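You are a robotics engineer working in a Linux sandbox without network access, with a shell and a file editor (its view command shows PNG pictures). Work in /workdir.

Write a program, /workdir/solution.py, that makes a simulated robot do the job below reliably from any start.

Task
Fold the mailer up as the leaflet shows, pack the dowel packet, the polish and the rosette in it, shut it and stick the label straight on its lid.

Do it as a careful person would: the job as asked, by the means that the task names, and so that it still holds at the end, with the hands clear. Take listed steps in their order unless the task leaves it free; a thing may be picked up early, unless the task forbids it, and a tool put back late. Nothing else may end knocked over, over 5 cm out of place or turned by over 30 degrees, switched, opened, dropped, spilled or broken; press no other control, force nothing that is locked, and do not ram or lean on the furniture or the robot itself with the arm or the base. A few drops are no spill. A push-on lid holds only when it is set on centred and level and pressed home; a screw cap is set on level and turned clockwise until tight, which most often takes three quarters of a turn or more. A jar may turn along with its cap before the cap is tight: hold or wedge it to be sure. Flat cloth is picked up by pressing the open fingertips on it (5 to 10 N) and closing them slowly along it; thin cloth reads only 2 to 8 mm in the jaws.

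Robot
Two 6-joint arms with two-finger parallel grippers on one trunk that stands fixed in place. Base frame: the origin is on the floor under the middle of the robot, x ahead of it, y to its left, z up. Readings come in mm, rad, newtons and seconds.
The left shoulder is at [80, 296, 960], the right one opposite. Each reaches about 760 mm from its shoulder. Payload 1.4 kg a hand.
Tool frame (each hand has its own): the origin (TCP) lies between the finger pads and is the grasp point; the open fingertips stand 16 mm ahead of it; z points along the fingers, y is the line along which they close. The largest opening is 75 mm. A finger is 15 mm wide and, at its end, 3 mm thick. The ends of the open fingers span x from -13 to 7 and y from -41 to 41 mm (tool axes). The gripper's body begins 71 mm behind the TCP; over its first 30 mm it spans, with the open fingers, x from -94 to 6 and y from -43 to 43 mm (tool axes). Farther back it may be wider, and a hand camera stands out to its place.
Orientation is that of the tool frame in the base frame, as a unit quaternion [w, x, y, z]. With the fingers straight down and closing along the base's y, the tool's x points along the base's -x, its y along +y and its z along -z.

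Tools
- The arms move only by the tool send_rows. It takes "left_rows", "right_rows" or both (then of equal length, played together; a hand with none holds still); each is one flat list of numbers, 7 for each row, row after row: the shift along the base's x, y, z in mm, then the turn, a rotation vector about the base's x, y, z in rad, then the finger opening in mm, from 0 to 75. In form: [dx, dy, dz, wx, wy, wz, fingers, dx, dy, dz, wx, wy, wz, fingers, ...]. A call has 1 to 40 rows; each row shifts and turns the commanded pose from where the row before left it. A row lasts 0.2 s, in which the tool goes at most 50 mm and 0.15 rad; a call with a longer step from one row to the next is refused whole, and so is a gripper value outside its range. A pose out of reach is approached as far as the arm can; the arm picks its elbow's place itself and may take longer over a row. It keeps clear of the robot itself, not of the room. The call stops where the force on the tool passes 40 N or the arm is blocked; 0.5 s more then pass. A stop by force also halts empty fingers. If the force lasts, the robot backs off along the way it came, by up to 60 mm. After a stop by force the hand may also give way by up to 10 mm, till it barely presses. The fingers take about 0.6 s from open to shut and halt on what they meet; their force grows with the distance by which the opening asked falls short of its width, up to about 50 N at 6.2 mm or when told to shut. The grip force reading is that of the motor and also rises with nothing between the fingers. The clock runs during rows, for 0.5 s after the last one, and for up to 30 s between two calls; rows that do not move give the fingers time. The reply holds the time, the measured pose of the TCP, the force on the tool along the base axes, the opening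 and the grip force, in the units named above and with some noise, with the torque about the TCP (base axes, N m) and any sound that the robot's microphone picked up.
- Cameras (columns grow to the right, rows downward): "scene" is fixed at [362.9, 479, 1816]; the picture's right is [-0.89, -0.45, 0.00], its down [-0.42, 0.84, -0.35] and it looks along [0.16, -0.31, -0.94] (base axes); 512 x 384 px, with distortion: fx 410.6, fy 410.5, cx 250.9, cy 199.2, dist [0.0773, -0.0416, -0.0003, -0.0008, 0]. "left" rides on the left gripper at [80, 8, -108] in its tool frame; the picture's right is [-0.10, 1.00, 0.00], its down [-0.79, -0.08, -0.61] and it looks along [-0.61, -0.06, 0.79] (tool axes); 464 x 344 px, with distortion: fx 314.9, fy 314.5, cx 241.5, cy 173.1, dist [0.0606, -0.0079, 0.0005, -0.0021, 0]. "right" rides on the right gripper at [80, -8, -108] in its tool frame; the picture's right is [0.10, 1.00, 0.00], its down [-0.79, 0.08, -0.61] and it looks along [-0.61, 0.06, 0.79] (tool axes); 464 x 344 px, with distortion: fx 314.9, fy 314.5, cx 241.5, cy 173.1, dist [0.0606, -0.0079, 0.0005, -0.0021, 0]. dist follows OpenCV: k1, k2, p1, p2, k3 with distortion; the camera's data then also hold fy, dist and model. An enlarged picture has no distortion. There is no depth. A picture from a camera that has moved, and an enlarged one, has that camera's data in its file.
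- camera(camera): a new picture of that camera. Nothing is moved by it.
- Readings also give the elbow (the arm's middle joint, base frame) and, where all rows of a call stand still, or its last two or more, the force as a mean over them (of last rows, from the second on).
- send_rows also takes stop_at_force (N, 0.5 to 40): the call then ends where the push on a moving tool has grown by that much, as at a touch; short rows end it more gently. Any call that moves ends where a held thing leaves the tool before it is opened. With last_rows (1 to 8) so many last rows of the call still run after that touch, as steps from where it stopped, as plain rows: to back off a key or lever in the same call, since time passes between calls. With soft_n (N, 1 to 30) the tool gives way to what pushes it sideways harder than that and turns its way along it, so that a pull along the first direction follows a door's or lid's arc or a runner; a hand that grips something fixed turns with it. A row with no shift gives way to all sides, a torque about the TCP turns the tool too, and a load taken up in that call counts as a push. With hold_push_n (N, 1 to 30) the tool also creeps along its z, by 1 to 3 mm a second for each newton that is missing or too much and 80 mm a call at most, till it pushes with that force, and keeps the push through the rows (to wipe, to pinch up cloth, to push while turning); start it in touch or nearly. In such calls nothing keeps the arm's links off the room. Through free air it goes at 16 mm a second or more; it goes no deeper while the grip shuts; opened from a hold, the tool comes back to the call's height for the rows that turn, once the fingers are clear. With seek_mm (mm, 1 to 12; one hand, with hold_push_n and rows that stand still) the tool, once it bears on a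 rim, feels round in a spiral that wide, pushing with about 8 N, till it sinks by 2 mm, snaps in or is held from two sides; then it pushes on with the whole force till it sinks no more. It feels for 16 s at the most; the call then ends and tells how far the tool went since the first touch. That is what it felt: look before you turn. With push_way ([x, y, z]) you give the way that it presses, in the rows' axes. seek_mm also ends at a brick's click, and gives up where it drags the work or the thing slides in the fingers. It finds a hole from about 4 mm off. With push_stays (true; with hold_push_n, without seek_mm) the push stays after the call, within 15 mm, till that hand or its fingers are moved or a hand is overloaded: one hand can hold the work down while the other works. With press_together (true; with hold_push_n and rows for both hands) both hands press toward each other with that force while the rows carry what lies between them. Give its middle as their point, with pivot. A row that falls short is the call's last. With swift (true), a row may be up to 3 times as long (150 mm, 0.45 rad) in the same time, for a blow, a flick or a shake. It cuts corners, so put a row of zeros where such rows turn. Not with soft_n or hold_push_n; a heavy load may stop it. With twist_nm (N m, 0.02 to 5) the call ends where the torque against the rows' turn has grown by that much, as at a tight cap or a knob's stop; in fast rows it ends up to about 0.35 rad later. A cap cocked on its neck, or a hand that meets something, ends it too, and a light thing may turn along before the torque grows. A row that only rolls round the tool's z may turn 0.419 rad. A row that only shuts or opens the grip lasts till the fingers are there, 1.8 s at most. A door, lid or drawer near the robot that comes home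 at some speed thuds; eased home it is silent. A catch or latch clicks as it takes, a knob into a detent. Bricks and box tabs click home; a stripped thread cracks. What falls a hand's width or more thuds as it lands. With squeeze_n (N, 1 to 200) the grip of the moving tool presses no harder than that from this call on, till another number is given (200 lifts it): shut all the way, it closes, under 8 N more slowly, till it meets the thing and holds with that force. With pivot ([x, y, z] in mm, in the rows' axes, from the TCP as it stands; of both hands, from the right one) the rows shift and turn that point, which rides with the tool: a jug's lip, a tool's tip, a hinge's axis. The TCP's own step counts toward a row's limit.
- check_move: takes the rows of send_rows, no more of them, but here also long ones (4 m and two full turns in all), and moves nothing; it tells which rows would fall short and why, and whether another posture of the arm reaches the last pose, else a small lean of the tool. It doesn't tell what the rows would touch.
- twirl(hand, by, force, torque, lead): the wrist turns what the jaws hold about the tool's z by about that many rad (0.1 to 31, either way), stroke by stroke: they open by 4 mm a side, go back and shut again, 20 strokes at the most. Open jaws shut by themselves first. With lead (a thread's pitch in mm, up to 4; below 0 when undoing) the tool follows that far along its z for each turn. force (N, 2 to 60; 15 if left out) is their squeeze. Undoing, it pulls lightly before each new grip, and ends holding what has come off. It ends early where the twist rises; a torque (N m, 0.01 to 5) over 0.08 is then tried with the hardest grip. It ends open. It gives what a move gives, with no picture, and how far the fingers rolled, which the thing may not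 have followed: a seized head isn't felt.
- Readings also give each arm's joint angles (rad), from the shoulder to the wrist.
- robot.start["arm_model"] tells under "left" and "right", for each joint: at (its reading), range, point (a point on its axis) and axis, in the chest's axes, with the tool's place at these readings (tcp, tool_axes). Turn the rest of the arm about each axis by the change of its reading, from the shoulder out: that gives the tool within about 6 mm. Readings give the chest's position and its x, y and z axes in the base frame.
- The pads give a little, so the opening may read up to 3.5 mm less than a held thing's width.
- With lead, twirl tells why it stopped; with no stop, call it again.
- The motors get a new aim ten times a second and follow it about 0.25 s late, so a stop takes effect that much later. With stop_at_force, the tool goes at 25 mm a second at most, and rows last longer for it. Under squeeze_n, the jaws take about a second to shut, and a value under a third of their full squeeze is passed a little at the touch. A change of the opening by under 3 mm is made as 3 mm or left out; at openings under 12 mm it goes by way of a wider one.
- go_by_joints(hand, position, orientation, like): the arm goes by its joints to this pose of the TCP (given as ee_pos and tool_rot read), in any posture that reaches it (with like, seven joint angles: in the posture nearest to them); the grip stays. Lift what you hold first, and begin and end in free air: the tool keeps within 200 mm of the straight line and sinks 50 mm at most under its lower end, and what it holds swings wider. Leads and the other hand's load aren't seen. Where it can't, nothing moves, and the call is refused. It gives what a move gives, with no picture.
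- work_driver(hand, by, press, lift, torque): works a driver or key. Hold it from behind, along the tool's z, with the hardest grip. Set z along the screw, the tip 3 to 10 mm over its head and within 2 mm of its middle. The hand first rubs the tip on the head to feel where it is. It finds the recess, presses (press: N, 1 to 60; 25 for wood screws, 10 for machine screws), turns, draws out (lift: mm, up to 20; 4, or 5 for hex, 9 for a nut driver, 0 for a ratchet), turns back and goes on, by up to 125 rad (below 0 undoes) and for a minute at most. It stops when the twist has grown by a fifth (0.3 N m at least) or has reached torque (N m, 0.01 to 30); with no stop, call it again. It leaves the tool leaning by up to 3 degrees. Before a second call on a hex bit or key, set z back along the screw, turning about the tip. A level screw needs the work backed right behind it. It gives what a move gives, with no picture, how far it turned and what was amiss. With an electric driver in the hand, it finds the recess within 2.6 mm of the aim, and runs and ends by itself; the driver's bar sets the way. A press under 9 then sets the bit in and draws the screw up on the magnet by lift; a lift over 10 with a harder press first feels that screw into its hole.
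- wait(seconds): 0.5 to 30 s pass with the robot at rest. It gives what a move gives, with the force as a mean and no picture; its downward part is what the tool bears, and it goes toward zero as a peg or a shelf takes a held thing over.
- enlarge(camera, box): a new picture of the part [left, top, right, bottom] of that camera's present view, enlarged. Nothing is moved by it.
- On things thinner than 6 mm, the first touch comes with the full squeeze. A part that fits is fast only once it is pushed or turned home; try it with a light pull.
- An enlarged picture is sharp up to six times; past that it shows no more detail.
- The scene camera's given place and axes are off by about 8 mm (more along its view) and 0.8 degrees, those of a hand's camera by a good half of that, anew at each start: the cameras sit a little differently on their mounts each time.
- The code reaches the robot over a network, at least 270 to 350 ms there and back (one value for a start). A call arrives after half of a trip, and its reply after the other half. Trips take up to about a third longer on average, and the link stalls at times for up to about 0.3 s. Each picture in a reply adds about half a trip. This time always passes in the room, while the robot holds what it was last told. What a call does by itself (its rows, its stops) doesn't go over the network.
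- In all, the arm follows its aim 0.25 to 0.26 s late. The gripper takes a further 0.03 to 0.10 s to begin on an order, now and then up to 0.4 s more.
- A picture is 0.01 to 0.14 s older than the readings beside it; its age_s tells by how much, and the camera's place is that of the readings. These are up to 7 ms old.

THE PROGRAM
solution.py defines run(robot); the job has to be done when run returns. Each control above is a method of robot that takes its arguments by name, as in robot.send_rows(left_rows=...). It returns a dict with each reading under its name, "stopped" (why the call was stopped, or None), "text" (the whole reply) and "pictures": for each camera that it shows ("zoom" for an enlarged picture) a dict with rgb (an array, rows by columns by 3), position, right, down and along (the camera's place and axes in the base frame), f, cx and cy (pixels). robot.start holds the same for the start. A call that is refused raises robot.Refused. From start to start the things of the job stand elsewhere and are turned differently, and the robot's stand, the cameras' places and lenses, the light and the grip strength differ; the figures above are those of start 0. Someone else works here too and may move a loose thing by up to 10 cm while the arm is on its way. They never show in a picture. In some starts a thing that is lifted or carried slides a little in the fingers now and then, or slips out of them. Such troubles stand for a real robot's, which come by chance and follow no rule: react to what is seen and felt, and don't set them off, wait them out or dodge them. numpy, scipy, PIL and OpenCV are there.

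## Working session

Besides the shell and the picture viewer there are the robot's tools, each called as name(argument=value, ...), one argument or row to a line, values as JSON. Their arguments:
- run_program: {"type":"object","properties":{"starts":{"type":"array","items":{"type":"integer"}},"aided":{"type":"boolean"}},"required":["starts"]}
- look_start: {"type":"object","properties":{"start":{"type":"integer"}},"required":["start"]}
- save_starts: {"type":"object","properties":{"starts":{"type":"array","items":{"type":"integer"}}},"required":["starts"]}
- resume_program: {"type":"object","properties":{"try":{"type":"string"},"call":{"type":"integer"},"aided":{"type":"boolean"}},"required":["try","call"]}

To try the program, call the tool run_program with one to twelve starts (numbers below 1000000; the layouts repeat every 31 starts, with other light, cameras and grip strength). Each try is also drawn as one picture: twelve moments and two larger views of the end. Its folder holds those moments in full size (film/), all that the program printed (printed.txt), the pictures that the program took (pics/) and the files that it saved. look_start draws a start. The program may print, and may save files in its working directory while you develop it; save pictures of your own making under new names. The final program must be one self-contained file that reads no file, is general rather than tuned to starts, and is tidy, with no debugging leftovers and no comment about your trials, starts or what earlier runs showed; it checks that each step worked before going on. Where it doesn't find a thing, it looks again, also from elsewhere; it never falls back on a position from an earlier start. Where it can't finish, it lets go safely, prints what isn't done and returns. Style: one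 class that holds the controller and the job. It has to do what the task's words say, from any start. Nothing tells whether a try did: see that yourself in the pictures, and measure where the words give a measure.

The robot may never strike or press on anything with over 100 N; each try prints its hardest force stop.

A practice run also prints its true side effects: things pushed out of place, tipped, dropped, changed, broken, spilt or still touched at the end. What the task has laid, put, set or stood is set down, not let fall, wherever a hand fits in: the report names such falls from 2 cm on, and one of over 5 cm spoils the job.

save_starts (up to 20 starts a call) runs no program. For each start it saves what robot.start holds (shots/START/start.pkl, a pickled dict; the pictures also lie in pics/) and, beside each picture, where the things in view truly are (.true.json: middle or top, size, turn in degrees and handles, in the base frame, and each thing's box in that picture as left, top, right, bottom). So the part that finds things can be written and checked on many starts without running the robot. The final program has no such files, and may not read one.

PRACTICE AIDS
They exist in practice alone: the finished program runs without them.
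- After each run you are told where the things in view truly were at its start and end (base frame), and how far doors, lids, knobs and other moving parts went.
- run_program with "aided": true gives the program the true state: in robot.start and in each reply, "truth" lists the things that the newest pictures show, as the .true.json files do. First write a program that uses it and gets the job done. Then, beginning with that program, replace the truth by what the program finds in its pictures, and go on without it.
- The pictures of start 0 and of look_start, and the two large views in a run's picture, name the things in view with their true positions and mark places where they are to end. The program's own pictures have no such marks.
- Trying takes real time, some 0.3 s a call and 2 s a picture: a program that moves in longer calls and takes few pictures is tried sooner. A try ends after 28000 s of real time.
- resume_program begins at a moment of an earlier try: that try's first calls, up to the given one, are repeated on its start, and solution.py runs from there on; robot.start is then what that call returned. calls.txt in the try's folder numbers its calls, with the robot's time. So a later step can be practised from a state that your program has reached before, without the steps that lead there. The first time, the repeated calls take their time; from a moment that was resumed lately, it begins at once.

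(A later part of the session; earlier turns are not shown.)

```bash
cd /workdir/dev; wc -l src/*.py; cat src/10_head.py
```

```text
   398 src/10_head.py
   359 src/20_arm.py
   248 src/30_vision.py
   126 src/40_find.py
   112 src/45_inspect.py
   193 src/50_plan.py
   171 src/60_fold.py
   142 src/70_do.py
    88 src/80_job.py
  1837 total
"""Fold a mailer from its flat blank, pack three things in it, shut it and label it.

Units are mm, N and degrees; joint angles are in rad. Poses are those of the true fingertips. The box's own frame
has its origin under the middle of the base, x to the right of the box, y toward the lid and z up.
"""
import re
from itertools import product

import cv2
import numpy as np
from scipy.ndimage import distance_transform_edt, map_coordinates, uniform_filter1d
from scipy.optimize import least_squares
from scipy.sparse import csr_matrix
from scipy.sparse.csgraph import dijkstra
from scipy.spatial import cKDTree
from scipy.spatial.distance import cdist
from scipy.spatial.transform import Rotation

TABLE = 740.0
CARD = 3.0
X, Y, Z = np.eye(3)
MIDDLE = np.array([450.0, 150.0, TABLE])

SIDES = {"left": -1, "right": 1}
OTHER = {"left": "right", "right": "left"}
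JOINTS = [0, 1, 3, 4, 5, 6]
TIP = np.array([-1.0, 0.0, 16.0])
DOWN = np.diag([-1.0, 1.0, -1.0])
FRICTION = np.radians([0.36, 1.45, 0.95, 0.85, 0.9, 0.78])
# Spread of the commanded pose (shift, turn) and of the joints' friction: at first, and what each move adds.
DOUBT = np.r_[[3.0] * 3, [0.008] * 3, 0.25 * FRICTION]
DRIFT = np.r_[[0.25] * 3, [0.0004] * 3, 0.015 * FRICTION]
DEADBAND = np.radians([0.05, 0.05, 0.07, 0.1, 0.1, 0.3])
PLAY = np.radians([0.2, 0.08, 0.05, 0.06, 0.1, 0.09])
STIFFNESS = np.array([80e3, 80e3, 80e3, 11e3, 11e3, 11e3])
# Spread of an arm's errors: joint zeros, foot shift and tilt, camera shift and turn, sag, link lengths.
ARM_ERRORS = np.r_[0.015, 0.03, 0.03, 0.04, 0.04, 0.05, [10.0] * 3, 0.006, 0.012, 0.005, [4.5] * 3, [0.007] * 3,
                   0.002, 0.002, 0.01, [3.0] * 4]
ARM_USUAL = np.r_[np.zeros(10), -0.022, np.zeros(10), -5, 0, -2, -3]

# Balls that cover a hand, from the fingertips back: x, y, z from the tips, the finger they ride on, radius.
HAND = np.array([(x, s * y, z, s, r) for x, y, z, r in
                 [(0, 1, -5, 6), (-1, 2, -17, 7), (-13, 2, -20, 7), (-4, 5, -38, 10), (-24, 5, -40, 10),
                  (-7, 9, -60, 13), (-30, 9, -60, 13), (-50, 9, -66, 13),
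                  (-10, 12, -80, 15), (-44, 12, -80, 15), (-78, 12, -82, 15)] for s in (-1, 1)]
                + [(x, y, -101, 0, 17) for x in (-9, -44, -78) for y in (-40, -14, 14, 40)]
                + [(-44, 0, -140, 0, 36), (-44, 0, -182, 0, 38), (8, 0, -135, 0, 14), (35, 0, -133, 0, 13),
                   (58, 0, -130, 0, 13), (84, 0, -127, 0, 26)], float)
# Points along the four edges of a finger, from the tip of its pad.
FINGER = np.array([(x, y, -back) for back in np.arange(0, 56, 1.5)
                   for x in (7, -7 - 0.75 * back) for y in (0, np.interp(back, (0, 2, 28, 58), (1.5, 3, 7, 19)))])
# Balls along the links: link, part of its length, offset toward the wrist's motor, radius.
ARM = [(2, 1.0, 64, 44), (2, 0.5, 14, 44), (1, 1.0, 0, 46), (1, 0.8, 0, 42), (1, 0.6, 0, 46), (1, 0.4, 0, 52),
       (1, 0.2, 0, 54), (1, 0.0, 0, 56), (0, 0.6, 0, 60), (0, 0.25, 0, 60)]
RADII = np.r_[HAND[:, 4], [ball[3] for ball in ARM]]
UPPER_ARM = len(RADII) - 2
# How much nearer each ball may come to the card and the table while the fingers work on them.
TOUCH = np.r_[[60] * 6, [16] * 16, np.zeros(len(RADII) - 22)]

# The blank's right half: parent, a point on the hinge, the way out from the hinge, outline.
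HALF_BLANK = {
    "base": (None, (0, 0), (0, 1), [(0, -51.6), (93.2, -51.6), (93.2, 51.6), (0, 51.6)]),
    "front wall": ("base", (0, -51.6), (0, -1),
                   [(0, -93), (5.2, -94.4), (9.1, -98.2), (10.5, -103.8), (89.7, -103.8), (89.7, -51.6), (0, -51.6)]),
    "back wall": ("base", (0, 51.6), (0, 1), [(0, 51.6), (89.7, 51.6), (89.7, 104.6), (0, 104.6)]),
    "lid": ("back wall", (0, 104.6), (0, 1), [(0, 104.6), (81.5, 104.6), (81.5, 204), (0, 204)]),
    "tuck": ("lid", (0, 204), (0, 1),
             [(0, 204), (77, 204), (77, 229.5), (75.6, 237), (70.7, 245.3), (63, 250.2), (55, 251.7), (0, 251.7)]),
    "front ear": ("front wall", (89.7, -72), (1, 0),
                  [(89.7, -101.8), (111, -100.4), (135.5, -85.8), (135.5, -58.3), (131.5, -54), (89.7, -54)]),
    "back ear": ("back wall", (89.7, 72), (1, 0),
                 [(89.7, 54.7), (131.5, 54.7), (135.7, 58.5), (135.7, 86), (111, 100.6), (89.7, 102.3)]),
    "wing": ("lid", (81.5, 162), (1, 0), [(81.5, 107), (88.5, 108.3), (96.5, 112), (104.5, 118.5), (112, 127.5),
                                          (125.4, 149.5), (125.4, 182.5), (81.5, 197.5)]),
    "outer wall": ("base", (93.2, 0), (1, 0),
                   [(93.2, -51.6), (100, -52.6), (146.2, -52.6), (146.2, 52.4), (100, 52.4), (93.2, 51.6)]),
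    "wall top": ("outer wall", (146.2, 0), (1, 0), [(146.2, -48.8), (153.15, -48.4), (153.15, 48.4), (146.2, 48.8)]),
    "inner wall": ("wall top", (153.15, 0), (1, 0), [(153.15, -48.4), (202, -45.7), (202, -9), (204.4, -8),
                                                     (204.4, 8), (202, 9), (202, 45.7), (153.15, 48.4)]),
}
# Each wall with the last panel in its row, and the row's length.
ROWS = {"front wall": ("front wall", 52.2), "back wall": ("tuck", 200.1),
        "left outer wall": ("left inner wall", 108.8), "right outer wall": ("right inner wall", 108.8)}
SLOT = (83.6, 88.0, 10.7)
# A crease gives way at this moment for each mm of its length, and keeps a share of the angle beyond its give.
CREASE, KEEPS, GIVE = 0.75, 0.64, 14.0
BALANCE = np.array([0.0, 52.0, 0.0])

# The things to pack: length, width (0 if round), height.
THINGS = {"dowel packet": (56, 36, 20), "polish": (45, 0, 18), "rosette": (42, 0, 18)}
LABEL = (60.0, 80.0)
FEEDER = (120.0, 118.0, 75.0)
# How an edge shows: against what is not card, against other card, or by the dashes of its cut flutes.
BARE, SHADE, FLUTES = range(3)
CELL = 4.0
GRID = np.stack(np.meshgrid(np.arange(120, 1000, CELL), np.arange(-680, 760, CELL), [TABLE], indexing="ij"), -1)[:, :, 0]


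def vec(*a):
    return np.array(a, float)


def unit(v):
    return v / np.linalg.norm(v, axis=-1, keepdims=True)


def exp(v):
    return cv2.Rodrigues(np.asarray(v, float))[0]


def log(R):
    w = 0.5 * vec(R[2, 1] - R[1, 2], R[0, 2] - R[2, 0], R[1, 0] - R[0, 1])
    s, c = np.linalg.norm(w), 0.5 * (np.trace(R) - 1)
    if s < 1e-4:
        return w if c > 0 else cv2.Rodrigues(R)[0].ravel()
    return w * np.arctan2(s, c) / s


def turn(axis, degrees):
    return exp(np.asarray(axis) * np.radians(degrees))


def cos(degrees):
    return np.cos(np.radians(degrees))


def sin(degrees):
    return np.sin(np.radians(degrees))


def heading(v):
    return np.degrees(np.arctan2(v[1], v[0]))


def wrap(degrees, period=360):
    return (degrees + period / 2) % period - period / 2


def cross(a, b):
    return np.stack([a[..., 1] * b[..., 2] - a[..., 2] * b[..., 1], a[..., 2] * b[..., 0] - a[..., 0] * b[..., 2],
                     a[..., 0] * b[..., 1] - a[..., 1] * b[..., 0]], -1)


def dot(a, b):
    return (a * b).sum(-1)


def tool_axes(along, across):
    """Axes of a hand whose fingers point one way and close as nearly as they can along another."""
    z = unit(np.asarray(along, float))
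    y = unit(across - z * (z @ across))
    return np.array([cross(y, z), y, z]).T


def pusher(push, tilt, lean, flip):
    """Axes of a hand that closes along a level way; its tips tilt ahead along that way and lean to its left."""
    tilted = turn(cross(Z, push), -tilt)
    return tool_axes(tilted @ turn(push, lean) @ -Z, flip * tilted @ push)


def leaning(rng, most, count):
    """Random axes of a hand that points down or leans by up to so much."""
    angles = rng.uniform((0, 0, -180), (360, most, 180), (count, 3))
    return Rotation.from_euler("ZYZ", angles, degrees=True).as_matrix() @ DOWN


def reaching(foot, tips):
    """Axes of a hand that leans out from its arm's foot as suits the reach to these places."""
    out = (tips - foot)[..., :2]
    tilt = np.interp(np.linalg.norm(out, axis=-1), (250, 450, 680), (0, -22, -52))
    return Rotation.from_euler("ZY", np.stack([heading(out.T), tilt], -1), degrees=True).as_matrix() @ DOWN


def levers(tcp, R, points, axes):
    """How far the hand's weight hangs out from the shoulder, the elbow and the wrist."""
    return cross(tcp + R @ vec(-40, 0, -120) - points[1:4], axes[1:4])[:, 2]


def line(a, b, step):
    """Postures along the straight way from one to another."""
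    n = int(np.abs((b - a) * [1.3, 1.3, 1.1, 0.8, 0.8, 0.6]).max() / step) + 1
    return a + (b - a) * (np.arange(n)[:, None] + 1) / n


def camera_axes(pic):
    u, _, vt = np.linalg.svd(np.array([pic["right"], pic["down"], pic["along"]], float).T)
    return u @ vt


def pixel(d, pic):
    """Pixels of points given in the camera's own axes."""
    z = np.maximum(d[..., 2], 1.0)
    x, y = d[..., 0] / z, d[..., 1] / z
    k = pic.get("dist", np.zeros(5))
    r2 = np.minimum(x * x + y * y, 2.0)
    m = 1 + k[0] * r2 + k[1] * r2 * r2
    return np.stack([pic["f"] * (x * m + 2 * k[2] * x * y + k[3] * (r2 + 2 * x * x)) + pic["cx"],
                     pic.get("fy", pic["f"]) * (y * m + k[2] * (r2 + 2 * y * y) + 2 * k[3] * x * y) + pic["cy"]], -1)


def project(points, pic):
    return pixel((points - pic["at"]) @ pic["R"], pic)


def rays(uv, pic):
    """Unit rays through pixels, in the base frame."""
    d = np.zeros(np.shape(uv)[:-1] + (3,)) + Z
    for _ in range(4):
        d[..., :2] += (uv - pixel(d, pic)) / pic["f"]
    return unit(d) @ pic["R"].T


def sample(image, uv, outside=0.0):
    return map_coordinates(image, np.moveaxis(uv[..., ::-1], -1, 0), order=1, cval=outside)


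def on_plane(uv, pic, z):
    """Where the rays through pixels meet a level plane."""
    d = rays(np.asarray(uv, float), pic)
    return pic["at"] + d * ((z - pic["at"][2]) / np.minimum(d[..., 2], -1e-3))[..., None]


def blobs(mask):
    """Outlines of the separate parts of a mask."""
    found = cv2.findContours(mask.astype(np.uint8), cv2.RETR_EXTERNAL, cv2.CHAIN_APPROX_NONE)[0]
    return [contour[:, 0] for contour in found if len(contour) > 12]


def filled(shape, polygon):
    return cv2.fillPoly(np.zeros(shape, np.uint8), [np.round(polygon).astype(np.int32)], 1) > 0


def hull(points):
    return cv2.convexHull(np.asarray(points, np.float32))[:, 0]


def block(middle, size, yaw=0.0):
    """Points through a box, or a disc if it has no width, that stands at a place on the table."""
    length, width, height = size
    if width:
        plan = np.array(list(product(*(np.linspace(-a / 2, a / 2, int(a / 10) + 2) for a in (length, width)))))
    else:
        plan = np.array([(r * cos(a), r * sin(a)) for r in (length / 5, length / 2) for a in range(0, 360, 20)])
    points = [np.c_[plan, np.full(len(plan), z)] for z in np.linspace(0, height, int(height / 12) + 2)]
    return np.concatenate(points) @ turn(Z, yaw).T + vec(middle[0], middle[1], TABLE)


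def disc(radius):
    return cv2.getStructuringElement(cv2.MORPH_ELLIPSE, (2 * radius + 1,) * 2)


def blank_panels():
    """Each panel's hinge, its map (4 pixels a mm), and points over its face and along its rim."""
    panels = {}
    for part, (parent, hinge, way, outline) in HALF_BLANK.items():
        outline = np.array(outline, float)
        if way[0] == 0:
            layouts = [(part, parent, 1, np.r_[outline, outline[::-1] * [-1, 1]])]
        else:
            layouts = [(f"{side} {part}", parent if parent in panels else f"{side} {parent}", s, outline[::s] * [s, 1])
                       for side, s in SIDES.items()]
        for name, mother, s, polygon in layouts:
            polygon = polygon[(polygon[:, 0] != 0) | (part == "front wall") & (polygon[:, 1] < -60)]
            loops = [polygon] + [vec((a, -SLOT[2]), (a, SLOT[2]), (b, SLOT[2]), (b, -SLOT[2]))
                                 for a, b in (SLOT[:2], (-SLOT[1], -SLOT[0])) if part == "base"]
            rim, normals = [], []
            for loop in loops:
                for a, b in zip(loop, np.roll(loop, -1, 0)):
                    length = np.linalg.norm(b - a)
                    count = int((length - 1) / 4)
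                    for u in (np.arange(count) + 0.5) / max(count, 1):
                        rim.append([*(a + (b - a) * (1.5 + u * (length - 3)) / length), CARD / 2])
                        normals.append([(b - a)[1] / length, (a - b)[0] / length, 0])
            corner = polygon.min(0) - 1
            image = np.zeros((4 * (np.ptp(polygon, axis=0) + 2)).astype(int)[::-1], np.uint8)
            cv2.fillPoly(image, [np.round(4 * (loop - corner)).astype(np.int32) for loop in loops], 1)
            face = np.argwhere(image[14::28, 14::28])[:, ::-1] * 7 + 3.5 + corner
            out = vec(s * way[0], way[1], 0)
            panels[name] = dict(parent=mother, hinge=vec(s * hinge[0], hinge[1], CARD / 2), out=out, axis=cross(out, Z),
                                corner=corner, map=image, rim=np.array(rim), normals=np.array(normals),
                                points=np.r_[rim, np.c_[face, np.full(len(face), CARD / 2)]],
                                chain=[name] + (panels[mother]["chain"] if mother else []))
            reach = (polygon - panels[name]["hinge"][:2]) @ out[:2]
            panels[name]["moment"] = CREASE * np.ptp(polygon[reach < 1] @ cross(out, Z)[:2])
    return panels


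def over(name, points):
    """Which points, given in the flat blank's frame, lie over or under a panel."""
    panel = PANELS[name]
    size = np.array(panel["map"].shape[::-1])
    u, v = np.clip(4 * (points[:, :2] - panel["corner"]) + 0.5, 0, size - 1).astype(int).T
    return panel["map"][v, u] > 0


PANELS = blank_panels()
NAMES = list(PANELS)
# All points along the panels' rims: their panels, their ways out, and which lie on a cut, not on a crease.
RIM, OUTWARD = (np.concatenate([PANELS[name][key] for name in NAMES]) for key in ("rim", "normals"))
OWNER = np.repeat(np.arange(len(NAMES)), [len(PANELS[name]["rim"]) for name in NAMES])
CUT = ~np.any([over(name, RIM + 0.7 * OUTWARD) for name in NAMES], 0)
# For each crease, the panels that it carries.
RIDES = {name: np.array([name in PANELS[other]["chain"] for other in NAMES]) for name in NAMES}


def panel_frames(angles):
    """For each panel, the turn and shift that take it from the flat blank to its folded place."""
    frames = {"base": (np.eye(3), np.zeros(3))}
    for name in NAMES[1:]:
        panel = PANELS[name]
        R, t = frames[panel["parent"]]
        folded = R @ turn(panel["axis"], angles[name])
        frames[name] = folded, t + (R - folded) @ panel["hinge"]
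    return frames


def card_points(angles):
    return np.concatenate([PANELS[name]["points"] @ R.T + t for name, (R, t) in panel_frames(angles).items()])


def touching(angles, name, point, R, lead):
    """Where a pad's tip is when its finger touches a panel's outer face near a point, and the way that it pushes.

    The finger is the one on the side of the tool's y given by lead; with lead 0 the fingers are shut."""
    axes, shift = panel_frames(angles)[name]
    finger = np.concatenate([FINGER * [1, side, 1] for side in ([lead] if lead else [1, -1])])
    points = finger @ R.T @ axes + point
    return axes @ (point - points[over(name, points), 2].max(initial=0) * Z) + shift, axes[:, 2]


def sole(R, opening=0.0):
    """How far the fingers' lowest corner lies below the middle of their tips."""
    return -min(((FINGER * [1, s, 1] + s * opening / 2 * Y) @ R[2]).min() for s in (1, -1))


def span(rest):
    """How far a crease that rests at an angle bends on before it gives way."""
    return max(rest, 0) * (1 / KEEPS - 1) + GIVE


def spring(name, rest, angle):
    """The moment with which a crease resists at an angle."""
    return PANELS[name]["moment"] * np.clip((angle - rest) / span(rest), 0.02, 1)


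def sprung(angle):
    """The angle to which a crease springs back from this one."""
    return KEEPS * (angle - GIVE)


def bowed(angles, names, point, push):
    """The angles of the creases between a push on a point and the crease that it works on."""
    panels = {name: PANELS[name] for name in names}
    return {name: angles[name] + span(angles[name]) * min(push * (point - p["hinge"]) @ p["out"] / p["moment"], 1)
            for name, p in panels.items()}


def needed_press(holds, tips, forces):
    """How hard each of some points must be held down, for the mailer neither to slide nor to tip under these pushes."""
    twist = np.abs(cross(tips - holds[:, None], forces)[..., 2]) / np.where(np.abs(holds[:, :1]) < 93.2, 90, 45)
    press = (forces[:, 2] + (np.linalg.norm(forces[:, :2], axis=1) + twist) / 0.55).max(1)
    for way, edge in ((X, 93.2), (-X, 93.2), (Y, 51.6), (-Y, 51.6)):
        tipping = (forces[:, 2] * (edge - tips @ way) + forces @ way * tips[:, 2]).max()
        lever = edge - holds @ way
        hinged = tipping + forces[:, 2].max() * 60 * (lever < -53) - 65
        press = np.maximum(press, np.where(lever > 0, (tipping - 50) / np.maximum(lever, 1), hinged))
    return press


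def guesses(**ranges):
    """All combinations of some folds' angles."""
    return [dict(zip(ranges, angles)) for angles in product(*ranges.values())]


def stop(tip, R, opening=0.0, folds=None, force=0 * Z):
    """A pose on a hand's way in the box's frame, with the folds that have changed by then and the push it takes."""
    return dict(tip=tip, R=R, opening=opening, folds=folds or {}, force=force)


def cast(origin, directions, frames):
    """The panel that each ray meets first (-1 for none), and how far off."""
    first, distance = np.full(len(directions), -1), np.full(len(directions), 1e5)
    for name, (R, t) in frames.items():
        o, d = (origin - t) @ R, directions @ R
        far = ((CARD if o[2] > CARD / 2 else 0) - o[2]) / np.where(d[:, 2] == 0, 1e-9, d[:, 2])
        hit = over(name, o + far[:, None] * d) & (far > 0) & (far < distance)
        first[hit], distance[hit] = NAMES.index(name), far[hit]
    return first, distance


def box_frame(place):
    return turn(Z, place[2]), vec(place[0], place[1], TABLE)


class Failure(Exception):
    """A step that could not be done."""
```

```bash
cd /workdir/dev; cat src/20_arm.py
```

```text
class MailerJob:
    """The controller of both arms, and the job."""

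    def __init__(self, robot):
        self.robot = robot
        self.now = robot.start
        self.lens = robot.start["pictures"]
        self.rng = np.random.default_rng(0)
        self.chain, self.mount, self.fix, self.apex = {}, {}, {}, {}
        self.aim, self.command, self.friction, self.doubt, self.way, self.grip = {}, {}, {}, {}, {}, {}
        self.scene_fix, self.corrected = np.zeros(6), {hand: 0 * Z for hand in SIDES}
        self.sightings, self.away = [], list(SIDES)
        self.place, self.angles = None, dict.fromkeys(NAMES[1:], 0.0)
        self.best = dict(self.angles)
        self.edge, self.end, self.clutter, self.things = 0.0, -1000.0, np.zeros((0, 3)), {}
        self.label, self.feeder = None, np.zeros((0, 3))
        self.map_room()
        for hand in SIDES:
            self.chain[hand] = self.read_chain(robot.start["arm_model"][hand])
            self.fix[hand] = np.zeros(len(ARM_ERRORS))
            self.chain[hand]["zero"] += self.chain[hand]["at"] - self.solve(hand, *self.true_pose(
                hand, self.chain[hand]["at"])[:2])[0]
            self.fix[hand] = ARM_USUAL.copy()
            self.aim[hand], self.command[hand] = self.joints(hand), self.joints(hand)
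            self.friction[hand], self.doubt[hand], self.way[hand] = FRICTION.copy(), np.diag(DOUBT ** 2), np.zeros(6)
            self.grip[hand] = 75.0
            p, R = self.forward(hand, self.aim[hand])[:2]
            self.mount[hand] = R.T @ (self.lens[hand]["position"] - p), R.T @ camera_axes(self.lens[hand])

    # ---------------------------------------------------------------- kinematics

    def read_chain(self, model):
        lift = vec(*self.now["chest position"]).round(-1)
        axes, points = unit(np.array(model["axis"], float)[JOINTS]), np.array(model["point"])[JOINTS] + lift
        u, _, vt = np.linalg.svd(np.array(model["tool_axes"], float).T)
        tcp, wrist = np.array(model["tcp"]) + lift, points[4] + axes[4] * dot(points[5] - points[4], axes[4])
        foot = vec(*points[0, :2], points[1, 2])
        return dict(at=np.array(model["at"])[JOINTS], range=np.array(model["range"])[JOINTS], point=points, axis=axes,
                    tcp=tcp, R=u @ vt, foot=foot, hand=(tcp - wrist) @ u @ vt + TIP, zero=np.zeros(6),
                    sign=np.where([1, 0, 0, 0, 1, 1], -np.sign(axes[0, 2]), 1),
                    bones=np.linalg.norm(np.diff([foot, *points[1:4], wrist], axis=0), axis=1))

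    def forward(self, hand, q):
        """TCP pose by the motors' model, with the joints' points and axes."""
        c = self.chain[hand]
        R, t, points, axes = np.eye(3), np.zeros(3), [], []
        for point, axis, angle in zip(c["point"], c["axis"], q - c["at"]):
            points.append(R @ point + t)
            axes.append(R @ axis)
            R = R @ exp(axis * angle)
            t = points[-1] - R @ point
        return R @ c["tcp"] + t, R @ c["R"], np.array(points), np.array(axes)

    def true_pose(self, hand, q, fix=None):
        """Fingertip pose with the calibration applied, and its Jacobian."""
        fix = self.fix[hand] if fix is None else fix
        p, R, points, axes = self.forward(hand, q + fix[:6])
        sag = fix[18:21] * levers(p, R, points, axes) / 100
        move = sag @ cross(axes[1:4], p - points[1:4]) + fix[21:25] @ unit(np.diff(points[:5], axis=0))
        tilt = exp(fix[9:12])
        R = tilt @ exp(sag @ axes[1:4]) @ R
        tip = tilt @ (p + move - MIDDLE) + MIDDLE + fix[6:9] + R @ TIP
        return tip, R, np.vstack([cross(axes, p + R @ TIP - points).T, axes.T])

    def solve(self, hand, tips, Rs):
        """Rough joint angles for many poses at once, and how far they keep from the joints' limits."""
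        c, fix = self.chain[hand], self.fix[hand]
        tilt, (offset, upper, fore, knuckle) = exp(fix[9:12]), c["bones"] + fix[21:25]
        Rs = tilt.T @ Rs
        w = (tips - MIDDLE - fix[6:9]) @ tilt + MIDDLE - Rs @ c["hand"] - c["foot"]
        out = unit(w * [1, 1, 0])
        side, z = cross(Z, out), Rs[..., 2]
        pitch = np.arctan2(dot(z, out), z[..., 2]) % (2 * np.pi)
        r, h = dot(w, out) - offset - knuckle * np.sin(pitch), w[..., 2] - knuckle * np.cos(pitch)
        bend = np.arccos(np.clip((r * r + h * h - upper ** 2 - fore ** 2) / (2 * upper * fore), -1, 1))
        lean = np.arctan2(r, h) - np.arctan2(fore * np.sin(bend), upper + fore * np.cos(bend))
        q = np.stack([-np.arctan2(out[..., 1], out[..., 0]), lean, bend, pitch - lean - bend,
                      np.arcsin(np.clip(dot(z, side), -1, 1)),
                      np.arctan2(-dot(Rs[..., 0], side), dot(Rs[..., 1], side))], -1)
        q = q * c["sign"] + c["zero"] - fix[:6]
        low, high = c["range"].T
        return q, np.minimum(np.minimum(q - low, high - q).min(-1), bend - 0.3)

    def balls(self, hand, q, opening):
        """Centres of the balls that cover an arm, for many joint angles at once."""
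        c, fix = self.chain[hand], self.fix[hand]
        a = np.moveaxis((q + fix[:6] - c["zero"]) * c["sign"], -1, 0)[..., None]
        out = X * np.cos(a[0]) - Y * np.sin(a[0])
        side = cross(Z, out)
        bones = c["bones"] + fix[21:25]
        points = [c["foot"] + bones[0] * out]
        for length, pitch in zip(bones[1:], np.cumsum(a[1:4], 0)):
            along = out * np.sin(pitch) + Z * np.cos(pitch)
            points.append(points[-1] + length * along)
        z, y = along * np.cos(a[4]) + side * np.sin(a[4]), side * np.cos(a[4]) - along * np.sin(a[4])
        y = y * np.cos(a[5]) + cross(y, z) * np.sin(a[5])
        local = HAND[:, :3] + c["hand"] + np.multiply.outer(opening, HAND[:, 3])[..., None] * Y / 2
        links = [points[i] + u * (points[i + 1] - points[i]) + off * cross(along, side) for i, u, off, _ in ARM]
        centres = np.concatenate([points[3][..., None, :] + local @ np.stack([cross(y, z), y, z], -2),
                                  np.stack(links, -2)], -2)
        return (centres - MIDDLE) @ exp(fix[9:12]).T + MIDDLE + fix[6:9]

    def inverse(self, hand, tip, R, q=None):
        """Joint angles for a true fingertip pose."""
        weight = vec(1, 1, 1, 120, 120, 120)
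        low, high = self.chain[hand]["range"].T + [[0.03], [-0.03]]
        low[2] += 0.25
        q = np.clip(self.solve(hand, tip, R)[0] if q is None else q, low, high)
        for _ in range(30):
            p1, R1, J = self.true_pose(hand, q)
            e = np.r_[tip - p1, log(R @ R1.T)] * weight
            if np.linalg.norm(e) < 0.05:
                break
            J = J * weight[:, None]
            step = np.linalg.solve(J.T @ J + 10 * np.eye(6), J.T @ e)
            q = np.clip(q + step * min(1.0, 0.4 / np.abs(step).max()), low, high)
        if np.linalg.norm(e) > 5:
            raise Failure(f"the {hand} hand cannot reach {np.round(tip)}")
        return q

    def joints(self, hand):
        """The motors' angles, steadied with the reading of the TCP."""
        q = np.array(self.now[hand + "_joint angles"], float)[JOINTS]
        p, _, points, axes = self.forward(hand, q)
        J = cross(axes, p - points).T
        return q + J.T @ np.linalg.solve(J @ J.T + 200 ** 2 * np.eye(3), self.now[hand + "_ee_pos"] - p)

    def links(self, hand):
        return self.joints(hand) - PLAY * self.way[hand]

    def pose(self, hand):
        return self.true_pose(hand, self.links(hand))[:2]

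    def goal(self, hand):
        return self.true_pose(hand, self.aim[hand])[:2]

    def force(self, hand):
        return np.array(self.now[hand + "_wrist_force"], float)

    def width(self, hand):
        return self.now[hand + "_gripper_width"]

    # ---------------------------------------------------------------- motion

    def call(self, name, **args):
        reply = getattr(self.robot, name)(**args)
        if "left_ee_pos" in reply:
            self.now = reply
        return reply

    def play(self, plans, **options):
        """Send lists of (commanded joint angles, opening), one list for each hand."""
        count = max(len(plan) for plan in plans.values())
        for first in range(0, count, 40):
            args, commands = {}, {}
            for hand, plan in plans.items():
                rows, commands[hand] = [], [self.command[hand]]
                p0, R0 = self.forward(hand, self.command[hand])[:2]
                for i in range(first, min(count, first + 40)):
                    self.command[hand], self.grip[hand] = plan[min(i, len(plan) - 1)]
                    p1, R1 = self.forward(hand, self.command[hand])[:2]
                    rows += [*(p1 - p0), *log(R1 @ R0.T), self.grip[hand]]
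                    commands[hand].append(self.command[hand])
                    p0, R0 = p1, R1
                args[hand + "_rows"] = [float(v) for v in rows]
            reply = self.call("send_rows", **args, **options)
            short = re.search(r"(\w+) hand out of reach.*?row (\d+).*?short by ([\d.]+) mm", reply["text"])
            if reply["stopped"] or short:
                for hand in plans:
                    self.command[hand], self.aim[hand] = self.joints(hand), self.links(hand)
                    self.doubt[hand][:6, :6] += np.diag((4 * DOUBT[:6]) ** 2)
                    if not reply["stopped"]:
                        a, b = commands[hand][int(short[2]) - 1:][:2]
                        length = np.linalg.norm(self.forward(hand, a)[0] - self.forward(hand, b)[0])
                        self.command[hand] = b + (a - b) * min((hand == short[1]) * float(short[3]) / (length + 0.1), 1)
                reply["stopped"] = reply["stopped"] or "out of reach"
                break
        return reply

    def burden(self, hand, q):
        """How the joints' friction scales with the weight that they bear in a posture."""
        return np.r_[1, (0.05, 0.6, 0.85) + np.abs(levers(*self.forward(hand, q))) / (400, 700, 330), 1, 1]

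    def track(self, hand, path):
        """Commands that take the joints along (angles, opening, force), ahead of their friction, and ease out."""
        plan, last, at = [], self.command[hand], self.links(hand)
        lead = np.clip((last - at) / (self.friction[hand] * self.burden(hand, at) + PLAY), -1, 1)
        for q, grip, force in path:
            friction, moves = self.friction[hand] * self.burden(hand, q), np.abs(q - at) > DEADBAND
            self.way[hand] = np.where(moves, np.sign(q - at), self.way[hand])
            lead, at = np.where(moves, self.way[hand], lead), np.where(moves, q, at)
            steps = [at + lead * (friction + PLAY)]
            if force is not None:
                give = self.true_pose(hand, q)[2][:3].T @ force / STIFFNESS
                ahead = np.where(np.abs(q - self.aim[hand]) > 4e-4, lead, np.tanh(give / 0.005))
                steps = [q + give + ahead * (friction + PLAY)]
            if not plan and np.abs(steps[0] - q + self.aim[hand] - last).max() > 0.01:
                steps.insert(0, steps[0] - q + self.aim[hand])
            for step in steps:
                (p0, R0), (p1, R1) = self.forward(hand, last)[:2], self.forward(hand, step)[:2]
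                n = int(max(np.linalg.norm(p1 - p0) / 46, np.linalg.norm(log(R1 @ R0.T)) / 0.135)) + 1
                plan += [(last + (step - last) * (i + 1) / n, grip) for i in range(n)]
                last = step
            self.aim[hand] = q
        before = plan[-2][0] if len(plan) > 1 else self.command[hand]
        return plan[:-1] + [(before + share * (last - before), plan[-1][1]) for share in (0.55, 0.85, 1, 1)]

    def learn_friction(self, hand, before):
        """After a move through free air, the joints' lags show their friction and where the command truly stands."""
        q, way = self.joints(hand), self.way[hand]
        burden, inverse = way * self.burden(hand, q), np.linalg.inv(self.true_pose(hand, q)[2])
        surplus = self.command[hand] - q - burden * self.friction[hand]
        k = (np.abs(q - before) > 0.002) | (way * surplus > 0)
        H, P = np.c_[inverse, np.diag(burden)][k], self.doubt[hand] + np.diag(DRIFT ** 2)
        noise = inverse[k] * (DOUBT[:6] / 3) ** 2 @ inverse[k].T + 0.0025 ** 2 * np.eye(k.sum())
        gain = P @ H.T @ np.linalg.inv(H @ P @ H.T + noise)
        change = gain @ surplus[k]
        self.command[hand], self.doubt[hand] = self.command[hand] - inverse @ change[:6], P - gain @ H @ P
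        self.friction[hand] = np.clip(self.friction[hand] + change[6:], 0.4 * FRICTION, 2 * FRICTION)

    def trace(self, hand, stops, step):
        """Joint path along straight lines through stops of (tip, axes, opening, force); None keeps a value."""
        q, grip, path = self.aim[hand], self.grip[hand], []
        p0, R0 = self.goal(hand)
        for stop in stops:
            p1, R1, opening, force = (*stop, None, None, None)[:4]
            p1, R1 = p0 if p1 is None else p1, R0 if R1 is None else R1
            start, grip = grip, grip if opening is None else float(opening)
            spin = log(R1 @ R0.T)
            n = int(max(np.linalg.norm(p1 - p0) / step, np.linalg.norm(spin) / min(0.12, step / 100),
                        abs(grip - start) / (2 * step))) + 1
            for u in (np.arange(n) + 1) / n:
                q = self.inverse(hand, p0 + (p1 - p0) * u, exp(spin * u) @ R0, q)
                path.append((q, start + (grip - start) * u, force))
            p0, R0 = p1, R1
        return path

    def move(self, hand, *stops, step=15.0, exact=None, rest=0, **options):
        return self.move_both({hand: stops}, step, exact, rest, **options)

    def move_both(self, stops, step=15.0, exact=None, rest=0, **options):
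        """With exact (mm), the move ends in free air and is repeated till the tips are that near their goal."""
        before = {hand: self.joints(hand) for hand in stops}
        paths = {hand: self.trace(hand, way, step) for hand, way in stops.items()}
        plans = {hand: self.track(hand, path) for hand, path in paths.items()}
        reply = self.play({hand: plan + plan[-1:] * (1 if exact else rest) for hand, plan in plans.items()}, **options)
        for again in (True, True, True, False) if exact and not reply["stopped"] else ():
            plans = {}
            for hand in before:
                self.learn_friction(hand, before[hand])
                (p, R), (goal, axes) = self.pose(hand), self.goal(hand)
                if again and np.linalg.norm(np.r_[p - goal, 50 * log(R @ axes.T)]) > exact:
                    plans[hand] = self.track(hand, [(self.aim[hand], self.grip[hand], None)])
            before = {hand: self.joints(hand) for hand in plans}
            if plans:
                self.play(plans)
        return reply

    def map_room(self, without=None):
        """Work out how far each place over the table is from all that stands on it, but for the mailer."""
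        groups = [thing["points"] for name, thing in self.things.items() if name != without]
        index = np.round((np.concatenate([self.clutter, self.feeder, *groups]) - GRID[0, 0]) / (2 * CELL)).astype(int)
        free = np.ones((*GRID[::2, ::2].shape[:2], 64), bool)
        free[tuple(index[((index >= 0) & (index < free.shape)).all(1)].T)] = free[-1, -1, -1] = False
        self.room = 2 * CELL * distance_transform_edt(free).astype(np.float32) - 2

    def clearance(self, points):
        """How far points are from the robot's stand and from the things on the table."""
        x, y, z = np.moveaxis(points, -1, 0)
        plate = np.hypot(np.maximum(x - 182, 0), np.maximum(z - 865, 0))
        feet = np.hypot(np.maximum(np.hypot(x - 60, np.abs(y) - 300) - 76, 0), np.maximum(z - 985, 0))
        index = np.moveaxis(points - GRID[0, 0], -1, 0) / (2 * CELL)
        return np.min([plate, feet, map_coordinates(self.room, index, order=1, mode="nearest")], 0)

    def gaps(self, balls, card=None, place=None, other=None, touch=0.0):
        """Each ball's distance from the table, the card, the robot's body, the other things and the other arm."""
        gap = np.hypot(np.maximum(balls[..., 2] - TABLE, 0), np.maximum(self.edge - balls[..., 0], 0))
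        if card is not None:
            M, origin = box_frame(place)
            gap = np.minimum(gap, card.query((balls - origin) @ M, distance_upper_bound=100)[0] - CARD / 2)
        gap += touch
        gap[..., :UPPER_ARM] = np.minimum(gap[..., :UPPER_ARM], self.clearance(balls[..., :UPPER_ARM, :]))
        if other is not None:
            gap = np.minimum(gap, (cdist(balls.reshape(-1, 3), other) - RADII).min(1).reshape(gap.shape))
        return gap - RADII

    def surroundings(self, hand):
        other = self.balls(OTHER[hand], self.links(OTHER[hand]), self.width(OTHER[hand]))
        card = None if self.place is None else cKDTree(card_points(self.angles))
        return card, self.place, other

    def free_route(self, hand, goal, opening, load, wanted):
        """Postures that lead to a goal round whatever is in the way: two trees grow toward each other."""
        start, around = self.aim[hand], self.surroundings(hand)
        low, high = self.chain[hand]["range"].T + [[0.1], [-0.1]]
        low[2] += 0.45

        def spare(q):
            return self.gaps(self.balls(hand, q, opening), *around) - load * (np.arange(len(RADII)) < 2)

        def advance(a, b):
            q = line(a, b, 0.035)
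            needs = [np.minimum(gap + 40 * np.abs(q - end).max(1)[:, None], margin) for end, gap in ends]
            blocked = (spare(q) < np.minimum(*needs)).any(1)
            return np.r_[[a], q][blocked.argmax() * 3 // 4] if blocked.any() else b

        def backed(q, scatter):
            _, R, J = self.true_pose(hand, q)
            shift = self.rng.random(2) @ [Z, -R[:, 2]] + self.rng.normal(0, 0.25, 3)
            return q + scatter * np.clip(np.linalg.solve(J, np.r_[70 * shift, self.rng.normal(0, 0.06, 3)]), -0.6, 0.6)

        ends, trees = [(end, spare(end) - 1.5) for end in (start, goal)], ([[start]], [[goal]])
        for i in range(900):
            margin = np.interp(i, (100, 500), (wanted, 11))
            if i % 4 < 2:
                tree = trees[1 - i % 2]
                target = backed(tree[self.rng.integers(len(tree))][-1], min(i, 1))
            else:
                target = start + (goal - start) * self.rng.random() + self.rng.normal((0, -0.4, 0, 0.25, 0, 0), 0.3)
            target, halves = np.clip(target, low, high), []
            for tree in trees[::1 if i % 2 else -1]:
                route = min(tree, key=lambda route: np.abs(route[-1] - target).sum())
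                halves.append(route + [advance(route[-1], target)])
                target = halves[-1][-1]
                if np.abs(target - route[-1]).max() > 0.02:
                    tree.append(halves[-1])
            if np.array_equal(halves[0][-1], halves[1][-1]):
                route, short = (halves[0] + halves[1][-2::-1])[::1 if i % 2 else -1], [start]
                while len(route) > 1:
                    skip = next((n for n in range(len(route) - 1, 1, -1) if advance(route[0], route[n]) is route[n]), 1)
                    route = route[skip:]
                    short.append(route[0])
                return short
        raise Failure(f"the {hand} arm finds no free way")

    def travel(self, hand, goal, opening=None, load=0.0):
        """Go by the joints through free air; a load reaches that far round the fingertips."""
        opening = self.grip[hand] if opening is None else opening
        for margin in (25, 45, 60):
            route = self.free_route(hand, goal, opening, load, margin)
            self.away = [other for other in self.away if other != hand] + [hand]
            path = [(q, opening, None) for a, b in zip(route, route[1:]) for q in line(a, b, 0.075)]
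            plan, before = self.track(hand, path), self.joints(hand)
            if not self.play({hand: plan + plan[-1:]})["stopped"]:
                return self.learn_friction(hand, before)
        raise Failure(f"the {hand} arm met something on its way")

    def go(self, hand, tip, R, opening=None, load=0.0):
        self.travel(hand, self.inverse(hand, tip, R), opening, load)

    def park(self, *hands):
        """Take these hands aside, the one that moved last first."""
        for hand in [hand for hand in self.away[::-1] if hand in hands]:
            out = vec(0.45, -0.9 * SIDES[hand], 0)
            self.go(hand, self.chain[hand]["foot"] + 270 * out, turn(Z, heading(out)) @ DOWN)
            self.away.remove(hand)
            self.fix[hand][6:9] -= self.corrected[hand]
            self.corrected[hand] = 0 * Z
```

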